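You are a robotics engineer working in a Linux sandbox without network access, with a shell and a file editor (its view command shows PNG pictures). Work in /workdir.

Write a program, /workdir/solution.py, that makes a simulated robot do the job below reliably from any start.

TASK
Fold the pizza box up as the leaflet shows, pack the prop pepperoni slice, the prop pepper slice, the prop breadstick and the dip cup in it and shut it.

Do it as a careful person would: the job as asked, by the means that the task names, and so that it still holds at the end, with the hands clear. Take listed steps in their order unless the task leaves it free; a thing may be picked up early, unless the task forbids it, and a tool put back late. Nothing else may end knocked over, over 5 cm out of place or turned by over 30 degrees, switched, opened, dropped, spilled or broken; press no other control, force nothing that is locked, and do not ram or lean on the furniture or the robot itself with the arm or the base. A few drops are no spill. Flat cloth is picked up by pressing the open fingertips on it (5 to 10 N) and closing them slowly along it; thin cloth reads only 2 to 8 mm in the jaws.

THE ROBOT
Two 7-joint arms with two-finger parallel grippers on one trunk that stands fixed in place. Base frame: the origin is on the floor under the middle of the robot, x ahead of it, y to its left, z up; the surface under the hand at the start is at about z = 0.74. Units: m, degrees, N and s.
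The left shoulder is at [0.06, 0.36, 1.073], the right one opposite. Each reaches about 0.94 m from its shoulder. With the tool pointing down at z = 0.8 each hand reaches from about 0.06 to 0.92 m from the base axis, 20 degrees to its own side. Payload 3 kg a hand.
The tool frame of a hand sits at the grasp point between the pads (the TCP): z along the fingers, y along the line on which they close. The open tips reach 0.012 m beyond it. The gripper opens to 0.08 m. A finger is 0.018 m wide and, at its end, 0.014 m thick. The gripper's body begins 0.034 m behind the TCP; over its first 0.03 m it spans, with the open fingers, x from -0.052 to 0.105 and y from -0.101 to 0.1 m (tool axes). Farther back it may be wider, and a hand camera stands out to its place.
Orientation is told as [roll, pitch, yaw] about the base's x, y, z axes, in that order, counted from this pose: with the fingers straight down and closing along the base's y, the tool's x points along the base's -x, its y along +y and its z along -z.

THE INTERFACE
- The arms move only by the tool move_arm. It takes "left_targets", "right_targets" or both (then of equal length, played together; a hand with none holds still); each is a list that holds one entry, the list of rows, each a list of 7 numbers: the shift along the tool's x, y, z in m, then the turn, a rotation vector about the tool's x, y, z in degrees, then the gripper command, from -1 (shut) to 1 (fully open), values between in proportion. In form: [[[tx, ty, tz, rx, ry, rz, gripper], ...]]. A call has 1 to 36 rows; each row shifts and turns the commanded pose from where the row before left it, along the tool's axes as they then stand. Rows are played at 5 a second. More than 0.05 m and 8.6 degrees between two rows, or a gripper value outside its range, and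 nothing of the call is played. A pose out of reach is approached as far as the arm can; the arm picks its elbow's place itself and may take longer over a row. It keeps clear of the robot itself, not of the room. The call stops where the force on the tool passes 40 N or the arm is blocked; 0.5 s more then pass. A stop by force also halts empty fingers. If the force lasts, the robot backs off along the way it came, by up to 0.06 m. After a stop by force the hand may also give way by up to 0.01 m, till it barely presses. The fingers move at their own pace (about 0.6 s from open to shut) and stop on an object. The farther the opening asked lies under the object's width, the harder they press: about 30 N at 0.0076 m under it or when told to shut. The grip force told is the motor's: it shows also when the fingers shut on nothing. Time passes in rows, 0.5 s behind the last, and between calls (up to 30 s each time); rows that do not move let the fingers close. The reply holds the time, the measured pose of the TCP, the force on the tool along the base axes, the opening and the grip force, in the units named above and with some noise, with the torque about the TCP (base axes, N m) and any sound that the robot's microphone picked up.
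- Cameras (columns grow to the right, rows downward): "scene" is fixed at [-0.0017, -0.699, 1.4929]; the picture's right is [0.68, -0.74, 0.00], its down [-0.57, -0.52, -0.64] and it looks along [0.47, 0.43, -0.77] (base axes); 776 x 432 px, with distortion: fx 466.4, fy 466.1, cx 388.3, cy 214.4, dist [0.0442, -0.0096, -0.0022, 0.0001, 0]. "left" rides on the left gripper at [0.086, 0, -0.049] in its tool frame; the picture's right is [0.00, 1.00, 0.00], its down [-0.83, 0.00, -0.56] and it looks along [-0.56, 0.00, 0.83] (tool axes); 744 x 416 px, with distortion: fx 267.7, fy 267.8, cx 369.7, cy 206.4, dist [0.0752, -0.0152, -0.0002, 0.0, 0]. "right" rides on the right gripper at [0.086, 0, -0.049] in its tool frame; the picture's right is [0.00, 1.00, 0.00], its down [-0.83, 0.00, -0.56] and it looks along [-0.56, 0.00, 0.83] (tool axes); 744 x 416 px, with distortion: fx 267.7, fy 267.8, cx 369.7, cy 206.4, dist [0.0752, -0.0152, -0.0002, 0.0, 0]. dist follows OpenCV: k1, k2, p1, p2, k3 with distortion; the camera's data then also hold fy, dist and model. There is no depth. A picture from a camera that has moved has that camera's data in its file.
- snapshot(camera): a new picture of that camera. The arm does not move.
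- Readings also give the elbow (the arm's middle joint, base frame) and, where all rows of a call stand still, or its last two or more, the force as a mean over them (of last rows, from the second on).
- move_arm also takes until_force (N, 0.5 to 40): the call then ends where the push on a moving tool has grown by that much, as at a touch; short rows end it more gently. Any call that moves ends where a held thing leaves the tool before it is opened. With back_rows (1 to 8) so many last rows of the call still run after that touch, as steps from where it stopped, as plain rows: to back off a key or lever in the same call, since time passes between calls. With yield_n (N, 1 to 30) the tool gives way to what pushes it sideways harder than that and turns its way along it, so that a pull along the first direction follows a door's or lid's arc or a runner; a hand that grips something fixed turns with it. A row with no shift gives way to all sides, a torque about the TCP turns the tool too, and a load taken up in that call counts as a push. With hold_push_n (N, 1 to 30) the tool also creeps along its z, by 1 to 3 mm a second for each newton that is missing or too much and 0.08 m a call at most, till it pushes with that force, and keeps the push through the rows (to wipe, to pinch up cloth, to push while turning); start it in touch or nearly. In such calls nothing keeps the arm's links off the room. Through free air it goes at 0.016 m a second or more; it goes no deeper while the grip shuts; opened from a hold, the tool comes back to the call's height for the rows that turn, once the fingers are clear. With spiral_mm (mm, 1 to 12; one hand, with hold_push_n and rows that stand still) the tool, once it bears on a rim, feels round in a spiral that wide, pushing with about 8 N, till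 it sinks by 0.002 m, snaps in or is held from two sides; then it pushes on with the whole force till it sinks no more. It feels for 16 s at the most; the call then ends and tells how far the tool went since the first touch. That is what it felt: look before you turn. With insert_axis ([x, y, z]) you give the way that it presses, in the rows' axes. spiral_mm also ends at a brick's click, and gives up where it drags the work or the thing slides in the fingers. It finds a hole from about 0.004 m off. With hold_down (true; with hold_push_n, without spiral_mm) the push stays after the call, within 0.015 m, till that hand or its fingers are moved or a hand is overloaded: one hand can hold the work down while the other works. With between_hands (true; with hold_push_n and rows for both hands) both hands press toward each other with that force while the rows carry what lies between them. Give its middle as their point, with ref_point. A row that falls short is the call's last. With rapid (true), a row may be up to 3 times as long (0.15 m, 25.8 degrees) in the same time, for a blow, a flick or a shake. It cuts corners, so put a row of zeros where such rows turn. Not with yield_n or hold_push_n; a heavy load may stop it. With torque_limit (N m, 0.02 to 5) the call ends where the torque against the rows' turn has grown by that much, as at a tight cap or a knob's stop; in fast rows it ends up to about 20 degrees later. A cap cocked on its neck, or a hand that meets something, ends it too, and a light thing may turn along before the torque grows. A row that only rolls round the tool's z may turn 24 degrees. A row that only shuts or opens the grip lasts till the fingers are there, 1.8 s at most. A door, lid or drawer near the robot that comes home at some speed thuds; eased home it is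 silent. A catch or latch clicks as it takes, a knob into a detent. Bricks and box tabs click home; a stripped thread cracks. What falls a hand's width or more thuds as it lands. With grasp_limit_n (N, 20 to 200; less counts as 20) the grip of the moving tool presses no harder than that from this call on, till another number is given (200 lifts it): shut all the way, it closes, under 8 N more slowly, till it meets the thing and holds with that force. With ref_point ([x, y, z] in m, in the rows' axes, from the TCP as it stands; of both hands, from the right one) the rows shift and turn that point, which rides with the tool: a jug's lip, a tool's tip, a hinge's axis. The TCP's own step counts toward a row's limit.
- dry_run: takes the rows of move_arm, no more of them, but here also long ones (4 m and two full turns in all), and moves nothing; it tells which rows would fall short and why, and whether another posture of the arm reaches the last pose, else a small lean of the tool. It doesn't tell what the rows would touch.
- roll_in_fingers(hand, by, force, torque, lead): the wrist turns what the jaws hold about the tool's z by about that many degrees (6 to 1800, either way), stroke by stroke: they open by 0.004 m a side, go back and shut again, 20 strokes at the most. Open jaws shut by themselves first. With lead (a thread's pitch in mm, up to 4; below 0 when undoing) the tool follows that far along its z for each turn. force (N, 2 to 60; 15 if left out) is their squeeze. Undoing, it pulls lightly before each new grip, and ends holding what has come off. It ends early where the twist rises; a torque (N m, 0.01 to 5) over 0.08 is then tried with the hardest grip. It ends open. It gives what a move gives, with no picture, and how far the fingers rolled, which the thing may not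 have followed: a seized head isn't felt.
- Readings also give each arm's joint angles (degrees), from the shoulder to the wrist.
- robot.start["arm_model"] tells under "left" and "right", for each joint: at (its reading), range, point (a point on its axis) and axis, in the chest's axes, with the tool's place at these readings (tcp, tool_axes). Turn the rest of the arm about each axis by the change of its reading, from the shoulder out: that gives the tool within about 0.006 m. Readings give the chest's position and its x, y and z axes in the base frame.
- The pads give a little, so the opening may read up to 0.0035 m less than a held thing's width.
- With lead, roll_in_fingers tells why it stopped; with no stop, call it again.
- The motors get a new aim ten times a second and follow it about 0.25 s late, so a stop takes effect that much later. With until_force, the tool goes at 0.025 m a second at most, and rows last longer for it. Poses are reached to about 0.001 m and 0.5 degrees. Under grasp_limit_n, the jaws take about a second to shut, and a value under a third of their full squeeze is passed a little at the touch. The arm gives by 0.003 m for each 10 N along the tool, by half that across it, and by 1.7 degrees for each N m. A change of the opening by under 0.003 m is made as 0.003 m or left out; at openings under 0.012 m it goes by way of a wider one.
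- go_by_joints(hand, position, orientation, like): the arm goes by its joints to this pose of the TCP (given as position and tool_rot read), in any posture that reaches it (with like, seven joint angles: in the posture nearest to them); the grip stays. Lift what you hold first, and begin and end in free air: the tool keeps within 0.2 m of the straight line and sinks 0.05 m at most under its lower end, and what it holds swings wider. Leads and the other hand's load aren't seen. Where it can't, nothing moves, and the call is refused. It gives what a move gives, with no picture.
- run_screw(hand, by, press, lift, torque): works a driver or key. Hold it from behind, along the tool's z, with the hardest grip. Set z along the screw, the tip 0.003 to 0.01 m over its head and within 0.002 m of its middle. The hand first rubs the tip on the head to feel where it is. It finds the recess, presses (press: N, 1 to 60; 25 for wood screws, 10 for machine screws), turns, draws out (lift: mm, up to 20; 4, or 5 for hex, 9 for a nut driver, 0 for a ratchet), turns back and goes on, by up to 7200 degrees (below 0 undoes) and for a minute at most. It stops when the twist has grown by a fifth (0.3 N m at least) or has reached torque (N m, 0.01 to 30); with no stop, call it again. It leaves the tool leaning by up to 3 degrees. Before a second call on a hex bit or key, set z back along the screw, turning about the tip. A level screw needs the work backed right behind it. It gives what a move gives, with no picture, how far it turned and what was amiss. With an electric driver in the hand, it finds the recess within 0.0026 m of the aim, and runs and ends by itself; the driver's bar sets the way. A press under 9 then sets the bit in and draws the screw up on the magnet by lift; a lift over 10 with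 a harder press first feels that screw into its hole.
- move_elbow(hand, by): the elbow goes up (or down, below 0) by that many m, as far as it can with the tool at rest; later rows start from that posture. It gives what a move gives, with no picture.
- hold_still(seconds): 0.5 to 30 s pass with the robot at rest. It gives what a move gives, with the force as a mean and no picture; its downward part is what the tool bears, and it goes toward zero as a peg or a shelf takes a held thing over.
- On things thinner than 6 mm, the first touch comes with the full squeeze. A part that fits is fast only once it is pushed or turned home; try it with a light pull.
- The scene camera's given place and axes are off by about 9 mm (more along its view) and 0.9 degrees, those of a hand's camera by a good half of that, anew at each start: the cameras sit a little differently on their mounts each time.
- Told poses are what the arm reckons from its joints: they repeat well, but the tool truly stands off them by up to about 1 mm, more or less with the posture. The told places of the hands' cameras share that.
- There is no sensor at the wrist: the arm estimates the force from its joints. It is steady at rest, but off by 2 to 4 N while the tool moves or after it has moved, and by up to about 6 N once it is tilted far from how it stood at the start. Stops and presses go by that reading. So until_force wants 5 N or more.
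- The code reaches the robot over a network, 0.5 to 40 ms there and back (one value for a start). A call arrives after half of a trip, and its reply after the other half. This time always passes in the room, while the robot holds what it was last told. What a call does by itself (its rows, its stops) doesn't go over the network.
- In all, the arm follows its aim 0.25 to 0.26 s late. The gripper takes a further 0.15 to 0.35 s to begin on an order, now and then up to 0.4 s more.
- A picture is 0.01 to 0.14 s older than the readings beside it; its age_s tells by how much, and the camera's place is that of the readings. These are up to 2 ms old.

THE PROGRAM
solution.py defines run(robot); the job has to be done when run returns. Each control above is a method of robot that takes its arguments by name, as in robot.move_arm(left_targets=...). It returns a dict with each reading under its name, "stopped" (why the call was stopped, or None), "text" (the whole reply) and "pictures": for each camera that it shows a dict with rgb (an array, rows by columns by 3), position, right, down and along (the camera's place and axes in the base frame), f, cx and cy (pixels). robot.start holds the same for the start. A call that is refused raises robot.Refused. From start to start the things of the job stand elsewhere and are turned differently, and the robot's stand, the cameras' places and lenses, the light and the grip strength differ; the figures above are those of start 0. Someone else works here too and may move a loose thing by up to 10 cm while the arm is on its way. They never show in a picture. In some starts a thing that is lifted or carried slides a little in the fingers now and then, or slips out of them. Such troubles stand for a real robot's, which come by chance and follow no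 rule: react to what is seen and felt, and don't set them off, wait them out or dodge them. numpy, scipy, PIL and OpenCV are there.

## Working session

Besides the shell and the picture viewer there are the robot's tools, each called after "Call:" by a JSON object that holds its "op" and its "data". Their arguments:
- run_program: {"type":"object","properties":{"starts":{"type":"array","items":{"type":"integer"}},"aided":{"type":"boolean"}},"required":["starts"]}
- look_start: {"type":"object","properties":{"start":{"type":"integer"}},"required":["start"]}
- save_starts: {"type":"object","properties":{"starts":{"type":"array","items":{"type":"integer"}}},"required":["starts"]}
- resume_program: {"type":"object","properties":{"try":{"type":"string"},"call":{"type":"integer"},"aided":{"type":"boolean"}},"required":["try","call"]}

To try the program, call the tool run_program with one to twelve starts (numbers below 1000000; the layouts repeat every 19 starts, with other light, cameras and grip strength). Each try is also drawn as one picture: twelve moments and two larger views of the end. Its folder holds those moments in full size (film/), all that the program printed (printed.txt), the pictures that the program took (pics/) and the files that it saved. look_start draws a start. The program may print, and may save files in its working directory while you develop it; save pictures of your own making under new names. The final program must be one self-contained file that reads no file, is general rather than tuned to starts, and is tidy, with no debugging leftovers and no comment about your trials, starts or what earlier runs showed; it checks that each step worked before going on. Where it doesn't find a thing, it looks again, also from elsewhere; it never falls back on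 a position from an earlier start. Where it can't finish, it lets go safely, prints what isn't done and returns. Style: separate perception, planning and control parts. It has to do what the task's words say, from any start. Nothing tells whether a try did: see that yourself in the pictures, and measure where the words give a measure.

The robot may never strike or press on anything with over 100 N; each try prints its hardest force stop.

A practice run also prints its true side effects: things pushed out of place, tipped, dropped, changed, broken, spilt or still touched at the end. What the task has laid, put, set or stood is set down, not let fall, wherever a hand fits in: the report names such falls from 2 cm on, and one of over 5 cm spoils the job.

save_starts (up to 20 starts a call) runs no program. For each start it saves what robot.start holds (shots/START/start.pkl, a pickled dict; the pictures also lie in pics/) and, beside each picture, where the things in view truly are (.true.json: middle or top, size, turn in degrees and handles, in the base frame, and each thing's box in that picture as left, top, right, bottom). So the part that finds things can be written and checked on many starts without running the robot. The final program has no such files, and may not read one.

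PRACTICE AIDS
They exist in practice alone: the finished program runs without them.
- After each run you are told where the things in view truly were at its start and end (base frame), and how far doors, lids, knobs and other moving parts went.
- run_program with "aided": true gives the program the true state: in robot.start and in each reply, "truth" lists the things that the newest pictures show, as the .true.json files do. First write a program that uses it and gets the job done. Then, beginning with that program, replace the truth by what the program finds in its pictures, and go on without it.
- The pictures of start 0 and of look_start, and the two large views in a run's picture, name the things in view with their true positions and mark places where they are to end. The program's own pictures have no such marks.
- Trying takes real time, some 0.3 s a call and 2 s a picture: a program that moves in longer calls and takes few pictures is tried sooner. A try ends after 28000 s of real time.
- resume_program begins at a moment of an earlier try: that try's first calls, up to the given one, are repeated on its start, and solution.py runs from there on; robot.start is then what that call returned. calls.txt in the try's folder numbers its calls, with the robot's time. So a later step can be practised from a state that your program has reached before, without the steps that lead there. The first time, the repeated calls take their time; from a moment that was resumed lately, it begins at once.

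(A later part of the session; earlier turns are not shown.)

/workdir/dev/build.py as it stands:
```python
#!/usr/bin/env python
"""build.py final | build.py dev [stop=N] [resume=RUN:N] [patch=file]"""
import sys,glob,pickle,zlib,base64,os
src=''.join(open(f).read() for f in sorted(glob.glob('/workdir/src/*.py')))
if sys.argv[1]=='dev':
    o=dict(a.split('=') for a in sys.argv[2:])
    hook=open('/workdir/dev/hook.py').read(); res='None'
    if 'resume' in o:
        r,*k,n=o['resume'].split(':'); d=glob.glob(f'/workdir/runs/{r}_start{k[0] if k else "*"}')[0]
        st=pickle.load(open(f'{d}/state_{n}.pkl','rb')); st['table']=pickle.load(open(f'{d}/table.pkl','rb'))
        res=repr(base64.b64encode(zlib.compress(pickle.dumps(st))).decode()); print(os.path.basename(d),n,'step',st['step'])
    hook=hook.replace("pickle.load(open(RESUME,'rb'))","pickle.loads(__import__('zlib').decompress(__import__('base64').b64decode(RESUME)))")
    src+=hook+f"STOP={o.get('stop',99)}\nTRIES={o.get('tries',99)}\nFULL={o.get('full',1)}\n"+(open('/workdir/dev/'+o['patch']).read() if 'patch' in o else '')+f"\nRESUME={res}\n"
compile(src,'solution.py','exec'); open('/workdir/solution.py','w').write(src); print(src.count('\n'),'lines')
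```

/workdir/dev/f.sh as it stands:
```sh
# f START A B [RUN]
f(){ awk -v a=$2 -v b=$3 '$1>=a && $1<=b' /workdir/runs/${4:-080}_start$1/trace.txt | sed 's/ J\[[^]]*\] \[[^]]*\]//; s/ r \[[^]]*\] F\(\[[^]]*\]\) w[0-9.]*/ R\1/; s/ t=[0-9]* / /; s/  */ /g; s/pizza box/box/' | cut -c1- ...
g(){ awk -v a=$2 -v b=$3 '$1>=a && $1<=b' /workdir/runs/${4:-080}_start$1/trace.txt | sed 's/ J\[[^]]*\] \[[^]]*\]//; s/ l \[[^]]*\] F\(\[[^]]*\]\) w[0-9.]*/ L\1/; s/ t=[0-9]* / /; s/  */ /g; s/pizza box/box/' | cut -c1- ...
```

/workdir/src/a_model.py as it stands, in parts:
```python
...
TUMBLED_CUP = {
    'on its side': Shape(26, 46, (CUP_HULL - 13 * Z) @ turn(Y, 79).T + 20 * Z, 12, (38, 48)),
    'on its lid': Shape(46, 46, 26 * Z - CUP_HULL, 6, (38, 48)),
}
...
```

Call:
{"op": "resume_program", "data": {"try": "084_start20", "call": 651, "aided": true}}

```text
start 20: the program ran to its end; ended at 933 s after 222 calls; force stops 0; side effects: none; picture: runs/090_start20/film.png
truly, at the start (base frame, m): pizza box middle [0.555, -0.224, 0.741], turned 174.0 degrees; prop pepperoni slice middle [0.566, 0.167, 0.751], turned 0.0 degrees; pizza box inside top [0.555, -0.226, 0.743], turned 174.0 degrees; prop pepper slice middle [0.709, 0.087, 0.751], turned -121.0 degrees; prop breadstick middle [0.54, 0.056, 0.751], turned -166.0 degrees; dip cup middle [0.737, 0.233, 0.753], turned -179.0 degrees; pizza box left side middle [0.671, -0.236, 0.741], turned to 0.0 degrees (shut 90.0, open 0.0); pizza box front wall middle [0.567, -0.102, 0.741], turned to -0.0 degrees (shut 90.0, open 0.0); pizza box right side middle [0.438, -0.212, 0.741], turned to 0.0 degrees (shut 90.0, open 0.0); pizza box back wall middle [0.543, -0.346, 0.741], turned to -0.0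 degrees (shut 90.0, open 0.0); pizza box wall top middle [0.57, -0.074, 0.741], turned to -0.0 degrees (shut 90.0, open 0.0); pizza box left front ear middle [0.683, -0.114, 0.741], turned to -0.0 degrees (shut 90.0, open 0.0); pizza box right front ear middle [0.45, -0.091, 0.741], turned to -0.0 degrees (shut 90.0, open 0.0); pizza box inner wall middle [0.573, -0.045, 0.741], turned to 0.0 degrees (shut 90.0, open 0.0); pizza box left back ear middle [0.659, -0.357, 0.741], turned to 0.0 degrees (shut 90.0, open 0.0); pizza box right back ear middle [0.426, -0.334, 0.741], turned to 0.0 degrees (shut 90.0, open 0.0)
truly, at the end (base frame, m): pizza box middle [0.487, 0.089, 0.741], turned -178.0 degrees; pizza box wall top middle [0.484, 0.183, 0.793], turned to 84.3 degrees (shut 90.0, open 0.0); pizza box right front ear middle [0.422, 0.181, 0.767], turned to 89.6 degrees (shut 90.0, open 0.0); pizza box front wall middle [0.484, 0.186, 0.767], turned to 89.5 degrees (shut 90.0, open 0.0); pizza box inner wall middle [0.484, 0.179, 0.768], turned to 94.9 degrees (shut 90.0, open 0.0); pizza box lid flap middle [0.485, 0.174, 0.769], turned to 86.5 degrees (shut 90.0, open 0.0); pizza box lid middle [0.487, 0.082, 0.791], turned to 93.3 degrees (shut 90.0, open 0.0); pizza box right lid wing middle [0.402, 0.083, 0.771], turned to 94.7 degrees (shut 90.0, open 0.0); pizza box right side middle [0.395, 0.087, 0.767], turned to 89.4 degrees (shut 90.0, open 0.0); pizza box left lid wing middle [0.573, 0.088, 0.771], turned to 93.5 degrees (shut 90.0, open 0.0); pizza box left side middle [0.579, 0.092, 0.767], turned to 89.4 degrees (shut 90.0, open 0.0); pizza box right back ear middle [0.426, -0.006, 0.767], turned to 89.4 degrees (shut 90.0, open 0.0); pizza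 box back wall middle [0.49, -0.008, 0.767], turned to 87.6 degrees (shut 90.0, open 0.0)
truly, parts that move: pizza box left side turns from 90 (shut) to 0 (open) degrees: 0 at the start, 0 to 89.4 on the way, 89.4 at the end; pizza box front wall turns from 90 (shut) to 0 (open) degrees: -0 at the start, -0 to 89.5 on the way, 89.5 at the end; pizza box right side turns from 90 (shut) to 0 (open) degrees: 0 at the start, 0 to 89.5 on the way, 89.4 at the end; pizza box back wall turns from 90 (shut) to 0 (open) degrees: -0 at the start, -0 to 90.5 on the way, 87.6 at the end; pizza box wall top turns from 90 (shut) to 0 (open) degrees: -0 at the start, -0 to 84.3 on the way, 84.3 at the end; pizza box left front ear turns from 90 (shut) to 0 (open) degrees: -0 at the start, -0 to 89.6 on the way, 89.6 at the end; pizza box right front ear turns from 90 (shut) to 0 (open) degrees: -0 at the start, -0 to 89.6 on the way, 89.6 at the end; pizza box inner wall turns from 90 (shut) to 0 (open) degrees: 0 at the start, 0 to 94.9 on the way, 94.9 at the end
ALL DONE
clicks 2 cpu 10 real 292s
```

```bash
cd /workdir; cat runs/090_start20/looks.txt | cut -c1-150; python - <<'E'
import cv2,glob,numpy as np
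f=sorted(glob.glob('runs/090_start20/pics/*left.png')); print([x[-12:-9] for x in f]); f=f[-8:-2]
ims=[cv2.resize(cv2.imread(x),None,fx=.66,fy=.66,interpolation=cv2.INTER_AREA) for x in f]
cv2.imwrite('v/a.png',np.vstack([np.hstack(ims[:3]),np.hstack(ims[3:])]))
E
```

```text
#703 t756  q0.92 [489.5  90.7   1.1] err[-0.3 -0.9 -0.3] 
#732 t785  q0.91 [487.1  90.2   1.1] err[-0.4 -1.6 -0.2] 
#768 t820  q0.91 [486.5  90.7   1.2] err[ 0.  -1.3 -0.3] 
#797 t848  q0.90 [486.   90.5   1.3] err[-0.5 -1.5 -0.2] 
#826 t875  q0.92 [486.3  90.3   1.2] err[-0.2 -1.7 -0.2] 
#873 t933  q0.83 [486.7  87.7   1.5] err[-0.2 -1.8 -0.2] Bk=88/88 Lid=93/93
['707', '724', '727', '745', '754', '758', '761', '777', '784', '788', '793', '796', '811', '821', '825', '828', '843', '850', '854', '857', '873', '880', '884', '928']
```

View /workdir/v/a.png

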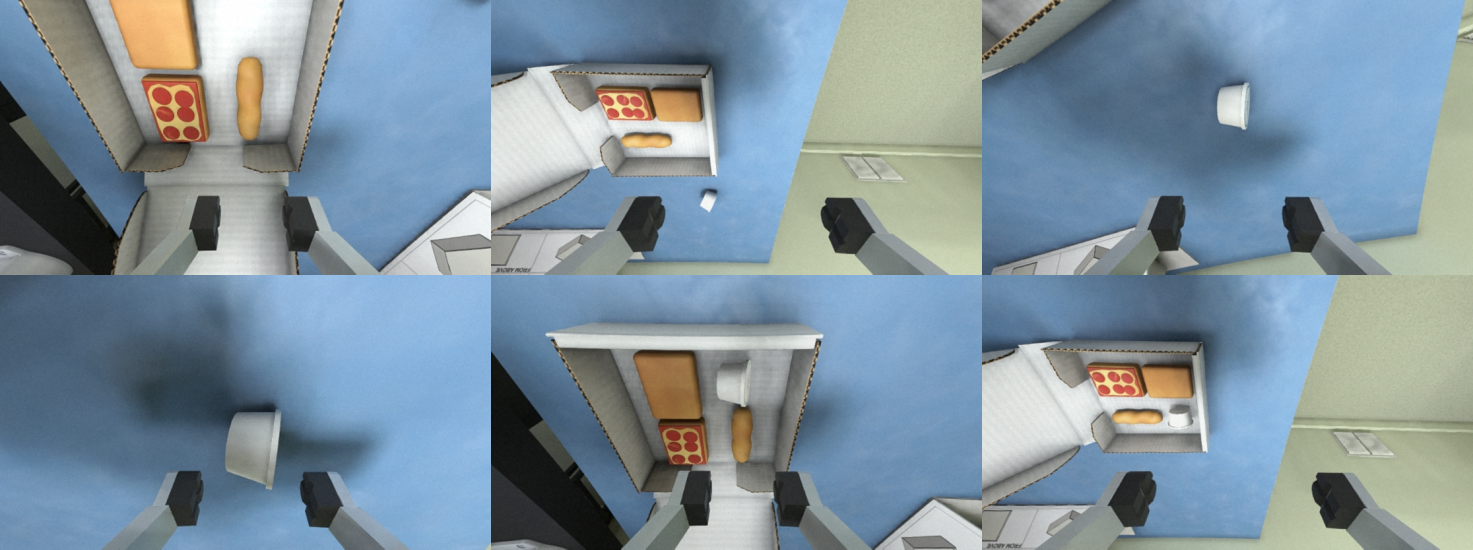

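```bash
cd /workdir
cat > dev/p_repinch.py <<'E'

def PATCH(job,spy):
    global astride_front
    af=astride_front; c=[0]
    def astride_front(box,z,opening=None,v=93.0):
        if opening==0 and v==92.5:
            c[0]+=1
            if c[0]<=4: opening=14
        return af(box,z,opening,v)
E
python dev/build.py dev stop=4 resume=084:33:459 patch=p_repinch.py
```

```text
084_start33 459 step 4
2065 lines
```

Call:
{"op": "resume_program", "data": {"try": "084_start33", "call": 459, "aided": true}}

```text
start 33: the program ran to its end; ended at 565 s after 109 calls; force stops 0; side effects: none; picture: runs/091_start33/film.png
truly, at the start (base frame, m): pizza box middle [0.553, -0.274, 0.741], turned -168.0 degrees; prop pepperoni slice middle [0.317, 0.085, 0.751], turned 63.0 degrees; pizza box inside top [0.553, -0.275, 0.743], turned -168.0 degrees; prop pepper slice middle [0.488, 0.118, 0.751], turned -142.0 degrees; prop breadstick middle [0.586, -0.014, 0.751], turned 108.0 degrees; dip cup middle [0.635, 0.218, 0.753], turned 138.0 degrees; pizza box left side middle [0.668, -0.25, 0.741], turned to 0.0 degrees (shut 90.0, open 0.0); pizza box back wall middle [0.577, -0.393, 0.741], turned to -0.0 degrees (shut 90.0, open 0.0); pizza box front wall middle [0.528, -0.154, 0.741], turned to -0.0 degrees (shut 90.0, open 0.0); pizza box left back ear middle [0.692, -0.37, 0.741], turned to 0.0 degrees (shut 90.0, open 0.0); pizza box left front ear middle [0.643, -0.13, 0.741], turned to -0.0 degrees (shut 90.0, open 0.0); pizza box wall top middle [0.523, -0.126, 0.741], turned to -0.0 degrees (shut 90.0, open 0.0); pizza box right side middle [0.438, -0.297, 0.741], turned to 0.0 degrees (shut 90.0, open 0.0); leaflet middle [0.842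, -0.339, 0.873], turned -87.0 degrees; pizza box inner wall middle [0.517, -0.098, 0.741], turned to 0.0 degrees (shut 90.0, open 0.0); pizza box right back ear middle [0.462, -0.416, 0.741], turned to 0.0 degrees (shut 90.0, open 0.0)
truly, at the end (base frame, m): pizza box middle [0.46, -0.055, 0.742], turned -180.0 degrees; pizza box inside top [0.46, -0.057, 0.743], turned -180.0 degrees; prop pepper slice middle [0.682, 0.114, 0.751], turned -172.0 degrees; prop breadstick middle [0.79, 0.176, 0.751], turned 168.0 degrees; dip cup middle [0.662, 0.217, 0.753], turned 138.0 degrees; pizza box wall top middle [0.459, 0.038, 0.793], turned to 87.5 degrees (shut 90.0, open 0.0); pizza box right front ear middle [0.397, 0.038, 0.767], turned to 89.6 degrees (shut 90.0, open 0.0); pizza box front wall middle [0.459, 0.042, 0.767], turned to 89.4 degrees (shut 90.0, open 0.0); pizza box inner wall middle [0.46, 0.034, 0.768], turned to 91.7 degrees (shut 90.0, open 0.0); pizza box right lid wing middle [0.355, -0.299, 0.742], turned to 0.3 degrees (shut 90.0, open 0.0); pizza box lid middle [0.462, -0.295, 0.741], turned to 0.1 degrees (shut 90.0, open 0.0); pizza box right side middle [0.369, -0.056, 0.767], turned to 89.7 degrees (shut 90.0, open 0.0); pizza box lid flap middle [0.463, -0.407, 0.742], turned to 0.0 degrees (shut 90.0, open 0.0); pizza box right back ear middle [0.398, -0.149, 0.767], turned to 89.5 degrees (shut 90.0, open 0.0); pizza box back wall middle [0.461, -0.178, 0.742], turned to -0.1 degrees (shut 90.0, open 0.0); pizza box left lid wing middle [0.569, -0.297, 0.742], turned to 0.1 degrees (shut 90.0, open 0.0)
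truly, parts that move: pizza box left side turns from 90 (shut) to 0 (open) degrees: 0 at the start, 0 to 90.5 on the way, 89.1 at the end; pizza box back wall turns from 90 (shut) to 0 (open) degrees: -0 at the start, -0.3 to 10.7 on the way, -0.1 at the end; pizza box front wall turns from 90 (shut) to 0 (open) degrees: -0 at the start, -0 to 91.1 on the way, 89.4 at the end; pizza box left back ear turns from 90 (shut) to 0 (open) degrees: 0 at the start, 0 to 87.4 on the way, 87 at the end; pizza box left front ear turns from 90 (shut) to 0 (open) degrees: -0 at the start, -0 to 97.7 on the way, 89.6 at the end; pizza box wall top turns from 90 (shut) to 0 (open) degrees: -0 at the start, -0 to 98.1 on the way, 87.5 at the end; pizza box right side turns from 90 (shut) to 0 (open) degrees: 0 at the start, 0 to 90.3 on the way, 89.7 at the end; pizza box inner wall turns from 90 (shut) to 0 (open) degrees: 0 at the start, 0 to 109.6 on the way, 91.7 at the end
clicks 2 cpu 1 real 167s
```

```bash
cd /workdir; . dev/f.sh; f 33 500 562 091 | cut -c1-120
```

```text
501 fold_front:1475 l [458.6 32.6 27.7] F[-1.5 -3.7 1.9] w23.0 R[ 0.8 3.1 -2. ] In=65 Fr=89 Top=95 
503 fold_front:1475 l [458.6 33.8 28.5] F[-0.9 -3.4 2.5] w21.3 R[ 1.6 3.8 -1.9] In=71 Top=91 
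505 pinch_front:1496 l [458.2 35.2 28.8] F[-0.4 -4.5 2.1] w19.7 R[ 1.4 4.8 -2.1] In=79 Top=85 
507 pinch_front:1497 l [458.3 35.3 28.9] F[-0.4 -4.3 2.3] w19.2 R[ 1.6 4.7 -2.1] In=81 
509 pinch_front:1496 l [458.8 35.9 30.5] F[-0.7 -4.5 1. ] w18.1 R[ 2.1 4.2 -1.1] In=85 Top=81 
511 pinch_front:1497 l [458.8 35.9 30.5] F[-0.7 -4.1 1.1] w18.1 R[ 2. 4.3 -1. ] 
513 pinch_front:1496 l [458.4 36. 32.6] F[-0.6 -4.7 -0.9] w17.5 R[1.3 3. 0.6] box[ 460 -53 4 -179] In=88 Top=80 
515 pinch_front:1497 l [458.4 36. 32.7] F[-0.5 -4.5 -0.8] w17.3 R[1.3 3.2 0.7] 
517 pinch_front:1496 l [458.5 36.3 35.4] F[ 0.6 -4.1 -2.2] w16.7 R[1.2 2.6 1.8] box[ 461 -53 6 -179] In=91 Top=78 
519 pinch_front:1497 l [458.6 36.4 35.6] F[ 0.6 -4. -1.9] w16.5 R[1.3 2.7 1.9] 
521 pinch_front:1501 l [458.9 33.4 36.3] F[ 1.4 -1.3 -1. ] w20.5 R[0.3 0.7 2.3] box[ 460 -54 4 -179] In=84 
523 pinch_front:1501 l [459. 33.2 27.9] F[ 1.2 -1.7 2.3] w19.7 R[-0.1 -0.5 -1.4] box[ 460 -56 1 -180] Top=82 
525 pinch_front:1501 l [458.7 35.3 28.4] F[ 0. -3.3 2.9] w17.8 R[ 0.8 2.6 -2. ] box[ 460 -54 2 -179] In=88 Top=80 FS=89 
527 pinch_front:1496 l [459.2 38.4 28.8] F[-0.9 -0.5 4.9] w9.2 R[ 2. 0.9 -2.7] In=110 Top=71 
529 pinch_front:1497 l [459.2 38.2 28.7] F[ 0.8 -1.2 4.6] w9.2 R[ 1.3 0.2 -1.7] 
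531 pinch_front:1496 l [459.4 37.9 29.9] F[ 2.3 -1.1 0. ] w9.2 R[-0.1 -0.9 -0.8] 
533 pinch_front:1497 l [459.3 37.8 29.9] F[ 2. -1.2 -0.2] w9.2 R[ 0. -0.9 -0.6] 
535 click_front:1507 l [459.3 37.8 29.9] F[ 2. -1.3 -0.3] w9.2 R[ 0.1 -0.9 -0.8] 
537 click_front:1510 l [458.9 37.6 28.9] F[2.3 0.2 2. ] w9.2 R[-0.3 -1.5 -1.4] box[ 460 -56 2 -180] 
539 click_front:1510 l [459. 37.5 28.9] F[-1.2 1.8 11.2] w9.2 R[ 0.9 -1.1 -2.8] 
541 click_front:1510 l [459. 37.4 28.7] F[-3.1 3.7 18.4] w9.2 R[ 1. -1.4 -2.2] In=107 Top=73 
543 click_front:1510 l [459.2 37.3 27.7] F[-4.3 4.6 23.7] w9.2 R[ 1.2 -1.4 -2.1] In=100 Top=80 heard: click, click
545 click_front:1513 l [458.8 37.8 27.8] F[ 1.8 -0.4 3.4] w9.2 R[-0.3 -0.5 -2.2] 
547 let_go:1329 l [459. 38.1 26.6] F[ 1.5 -0.4 0.5] w32.4 R[ 0.2 -0.4 -1.7] 
549 click_front:1515 l [458.9 35. 72. ] F[ 1.1 -1.6 0.6] w0.0 R[-0.3 0. -1.7] 
551 click_front:1517 l [459.4 34. 66.4] F[-3.6 2.7 21.1] w0.0 R[ 0.6 -1. -2.7] Top=87 In=92 Fr=90 
553 lift:1243 l [458.6 35.5 141.7] F[ 0.8 -0.7 0.3] w0.0 R[ 0.1 -0.5 -1.8] 
555 let_go:1329 l [458.9 35.2 141.7] F[ 0.5 -0.6 0.5] w0.0 R[ 0.1 0.1 -1.5] 
557 lift:1243 l [459.2 35.5 142.4] F[ 0.3 0.1 -0.7] w0.0 R[-0.5 0.1 -1.1] 
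559 go:1273 l [459.1 35.4 142.5] F[ 0.5 0. -0.6] w0.0 R[-0.6 -0.1 -0.8] 
561 go:1273 l [458.5 84.6 142.2] F[ 0.9 -2.8 1. ] w0.0 R[-0.5 1.3 -0.6] 
```

```bash
cd /workdir; wc -l src/*.py; cat dev/build.py; ls runs 2>/dev/null | tail -5; ls; python -m pyflakes --version 2>&1 | head -1
```

```text
  238 src/a_model.py
  434 src/b_perception.py
  443 src/c_planning.py
  488 src/d_control.py
  346 src/e_job.py
 1949 total
#!/usr/bin/env python
"""build.py final | build.py dev [stop=N] [resume=RUN:N] [patch=file]"""
import sys,glob,pickle,zlib,base64,os
src=''.join(open(f).read() for f in sorted(glob.glob('/workdir/src/*.py')))
if sys.argv[1]=='dev':
    o=dict(a.split('=') for a in sys.argv[2:])
    hook=open('/workdir/dev/hook.py').read(); res='None'
    if 'resume' in o:
        r,*k,n=o['resume'].split(':'); d=glob.glob(f'/workdir/runs/{r}_start{k[0] if k else "*"}')[0]
        st=pickle.load(open(f'{d}/state_{n}.pkl','rb')); st['table']=pickle.load(open(f'{d}/table.pkl','rb'))
        res=repr(base64.b64encode(zlib.compress(pickle.dumps(st))).decode()); print(os.path.basename(d),n,'step',st['step'])
    hook=hook.replace("pickle.load(open(RESUME,'rb'))","pickle.loads(__import__('zlib').decompress(__import__('base64').b64decode(RESUME)))")
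    src+=hook+f"STOP={o.get('stop',99)}\nTRIES={o.get('tries',99)}\nFULL={o.get('full',1)}\n"+(open('/workdir/dev/'+o['patch']).read() if 'patch' in o else '')+f"\nRESUME={res}\n"
compile(src,'solution.py','exec'); open('/workdir/solution.py','w').write(src); print(src.count('\n'),'lines')
087_start20
088_start20
089_start20
090_start20
091_start33
dev
pics
runs
shots
solution.py
src
start0
v
python3.13: No module named pyflakes
```

```bash
cd /workdir; cat src/a_model.py
```

```text
"""Fold a flat pizza box as its leaflet shows, pack four props in it and shut it.

Lengths are in mm, angles in degrees and forces in N. The table frame is the robot's base
frame lifted to the table top. The box frame sits under the middle of the box's bottom:
v points from the lid to the front wall, u away from the robot once the box is at its
working place, z up.

Parts: geometry and models, perception, planning, control, the job.
"""
from collections import namedtuple

import cv2
import numpy as np
from scipy.optimize import least_squares
from scipy.spatial.transform import Rotation


class Setback(Exception):
    """A step did not go as planned; it may be tried again after a new look."""


class Unfinished(Exception):
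    """The job cannot be taken any further."""


class Unseen(Unfinished):
    """A prop is not to be found."""


# ======================================================================================
# Geometry and models
# ======================================================================================

X, Y, Z = np.eye(3)
TABLE_ORIGIN = np.array([0.0, 0.0, 740.0])
HANDS = ('left', 'right')


def sind(angle):
    return np.sin(np.radians(angle))


def cosd(angle):
    return np.cos(np.radians(angle))


def wrap(angle, period=360):
    return (angle + period / 2) % period - period / 2


def unit(vector):
    vector = np.asarray(vector, float)
    return vector / np.linalg.norm(vector, axis=-1, keepdims=True)


def turn(axis, angle):
    """Matrix of a turn about an axis."""
    return cv2.Rodrigues(unit(axis) * np.radians(angle))[0]


def heading(angle):
    return np.array([cosd(angle), sind(angle), 0.0])


def raised(points, z):
    """Points of the plane, put at the height z."""
    points = np.asarray(points, float)
    return np.concatenate([points, np.full(points.shape[:-1] + (1,), z)], -1)


CARD = 2.8              # thickness; the creases turn about its middle
SIDE_U = 91.5           # crease of a side wall
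END_V = 96.5            # creases of the front wall and the back wall
EAR_V = 93.2            # crease of an ear
WALL = 51.2             # height of a wall
ROLL = 6.7              # strip on top of the doubled front wall
WING_U, WING = 86.9, 42.4
FLAP_V, FLAP = -331.0, 43.0
BLANK_MIDDLE = np.array([0.0, -88.0, 0.0])

Panel = namedtuple('Panel', 'parent crease outward outline')


def make_panels():
    """The panels of the blank, parents first, with their convex outlines as they lie flat."""
    def mirrored(half):
        return half + [(-u, v) for u, v in half[::-1]]

    panels = {}

    def add(name, parent, crease, outward, outline):
        outline = np.array(outline, float)
        if cv2.contourArea(np.float32(outline), oriented=True) < 0:
            outline = outline[::-1]
        panels[name] = Panel(parent, raised(crease, CARD / 2), outward, outline)

    add('bottom', None, (0, 0), None, mirrored([(SIDE_U, -END_V), (SIDE_U, END_V)]))
    add('front wall', 'bottom', (0, END_V), Y, mirrored([(92.5, END_V), (92.5, 147.7)]))
    add('wall top', 'front wall', (0, 147.7), Y, mirrored([(89, 147.7), (89, 154.4)]))
    add('inner wall', 'wall top', (0, 154.4), Y, mirrored([(88.7, 154.4), (86.3, 202)]))
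    add('back wall', 'bottom', (0, -END_V), -Y, mirrored([(92.5, -147.5), (92.5, -END_V)]))
    add('lid', 'back wall', (0, -147.5), -Y, mirrored([(WING_U, FLAP_V), (WING_U, -147.5)]))
    add('flap', 'lid', (0, FLAP_V), -Y, mirrored([(71, FLAP_V - FLAP), (82, FLAP_V)]))
    for side, s in (('near', -1), ('far', 1)):
        edge = SIDE_U + WALL
        add(f'{side} wall', 'bottom', (s * SIDE_U, 0), s * X,
            [(s * u, v) for u, v in ((SIDE_U, -EAR_V), (edge, -EAR_V), (edge, EAR_V), (SIDE_U, EAR_V))])
        for end, e in (('back', -1), ('front', 1)):
            add(f'{side} {end} ear', f'{side} wall', (0, e * EAR_V), e * Y,
                [(s * u, e * v) for u, v in ((95, EAR_V), (140.5, EAR_V), (140.5, 132), (130.5, 152.3), (95, 152.3))])
        add(f'{side} wing', 'lid', (s * WING_U, 0), s * X,
            [(s * u, v) for u, v in ((WING_U, -325), (WING_U + WING, -308), (WING_U + WING, -203),
                                     (122, -184.5), (112, -170.5), (100, -160), (WING_U, -154))])
    return panels


PANELS = make_panels()
CREASES = [name for name in PANELS if PANELS[name].parent]


def hangs_on(name, ancestor):
    return name is not None and (name == ancestor or hangs_on(PANELS[name].parent, ancestor))


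class Box:
    """Where the box lies, and how far each crease is folded (0 is flat)."""

    def __init__(self, x, y, yaw, angles=None):
        self.pose = np.array([x, y, yaw], float)
        self.origin = np.array([x, y, 0.0])
        self.axes = turn(Z, yaw)
        self.angles = dict(angles or dict.fromkeys(CREASES, 0.0))

    def moved_to(self, pose):
        return Box(*pose, self.angles)

    def folded(self, angles):
        return Box(*self.pose, {**self.angles, **angles})

    def to_table(self, points):
        return np.asarray(points, float) @ self.axes.T + self.origin

    def from_table(self, points):
        return (np.asarray(points, float) - self.origin) @ self.axes

    def holds(self, prop):
        """Does the prop lie inside the tray?"""
        return np.all(np.abs(self.from_table(raised(prop.pose[:2], 0))[:2]) < [SIDE_U - 10, END_V - 10])

    def frames(self):
        """For each panel, the turn and shift that take its flat shape to where it is now."""
        frames = {'bottom': (self.axes, self.origin)}
        for name in CREASES:
            panel = PANELS[name]
            axes, origin = frames[panel.parent]
            fold = turn(np.cross(panel.outward, Z), self.angles[name])
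            frames[name] = (axes @ fold, origin + axes @ (panel.crease - fold @ panel.crease))
        return frames

    def corners(self):
        """The corners of each panel in the table frame."""
        return [raised(PANELS[name].outline, CARD / 2) @ axes.T + origin
                for name, (axes, origin) in self.frames().items()]


def rounded_slab(width, length, layers):
    """Hull points of a solid made of rounded rectangles: (height, inset, corner radius) each."""
    points = []
    for z, inset, radius in layers:
        for angle in np.arange(7.5, 360, 15):
            way = heading(angle)
            half = np.array([width / 2, length / 2, 0]) - (inset + radius) * (X + Y)
            points.append(np.sign(way) * half + radius * way + z * Z)
    return np.array(points)


# grip: how far over the prop's underside the fingertips take it; slot: its place in the box
Shape = namedtuple('Shape', 'width length hull grip slot')
SLICE_HULL = rounded_slab(54, 73.5, [(0, 0, 6), (15, 0, 6)])
CUP_HULL = rounded_slab(46, 46, [(0, 5, 18), (26, 0, 23)])
KINDS = {
    'pepperoni slice': Shape(54, 74, SLICE_HULL, 7.5, (-34, -41)),
    'pepper slice': Shape(54, 74, SLICE_HULL, 7.5, (-34, 39)),
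    'breadstick': Shape(26, 90, rounded_slab(26, 90, [(2, 5, 8), (10, 0, 13), (19, 5, 8)]), 7, (40, -32)),
    'dip cup': Shape(46, 46, CUP_HULL, 12, (38, 48)),
}
TUMBLED_CUP = {
    'on its side': Shape(26, 46, (CUP_HULL - 13 * Z) @ turn(Y, 79).T + 20 * Z, 12, (38, 48)),
    'on its lid': Shape(46, 46, 26 * Z - CUP_HULL, 6, (38, 48)),
}


class Prop(namedtuple('Prop', 'kind pose misfit z tumbled', defaults=(0.0, 0.0, None))):
    """pose: x, y and the heading of its short side; misfit: how far its outline is off; z: what it stands on."""

    @property
    def shape(self):
        return TUMBLED_CUP[self.tumbled] if self.tumbled else KINDS[self.kind]

    @property
    def hull(self):
        return self.shape.hull @ turn(Z, self.pose[2]).T + raised(self.pose[:2], self.z)

    def put_at(self, place, angle, z):
        return self._replace(pose=np.array([*place[:2], angle]), z=z)


# A hand's pose. opening None leaves the fingers as they are.
Pose = namedtuple('Pose', 'position axes opening')
DOWN = np.diag([-1.0, 1.0, -1.0])
TIP = 12.0              # the fingertips beyond the TCP
FINGER = 14.5           # thickness of a fingertip
CORNER = 4.0            # radius of its corners
OPEN = 80.0
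SHOULDERS = {'left': np.array([60, 360, 333.0]), 'right': np.array([60, -360, 333.0])}
YAW_MIDDLE, YAW_PLAY = {'left': -68, 'right': 68}, 150
HAND_BODY = np.array([(x, y, z) for z in (-34, -95) for x, y in
                      [(x, y) for x in (-32, 32) for y in (-102, -50, 50, 102)]
                      + [(x, y) for x in (-52, 105) for y in (-30, 30)]], float)


def finger_shapes(pose, margin=0.0):
    """The corners of both fingers of a hand."""
    profile = ((-margin, TIP + margin), (FINGER + margin, TIP + margin), (-margin, -34), (26 + margin, -34))
    return [np.array([(x, side * (pose.opening / 2 + y), z) for x in (-9 - margin, 9 + margin) for y, z in profile])
            @ pose.axes.T + pose.position for side in (-1, 1)]


def hand_axes(yaw, lean=0.0, toward=Y):
    """Axes of a hand that points down with this yaw, its wrist leaning toward a level direction."""
    return turn(np.cross(Z, toward), lean) @ turn(Z, yaw) @ DOWN


def hand_yaw(hand, axes):
    """The yaw of a hand, counted within the range of its wrist."""
    m = axes @ DOWN
    yaw = np.degrees(np.arctan2(m[1, 0] - m[0, 1], m[0, 0] + m[1, 1]))
    return YAW_MIDDLE[hand] + wrap(yaw - YAW_MIDDLE[hand])
```

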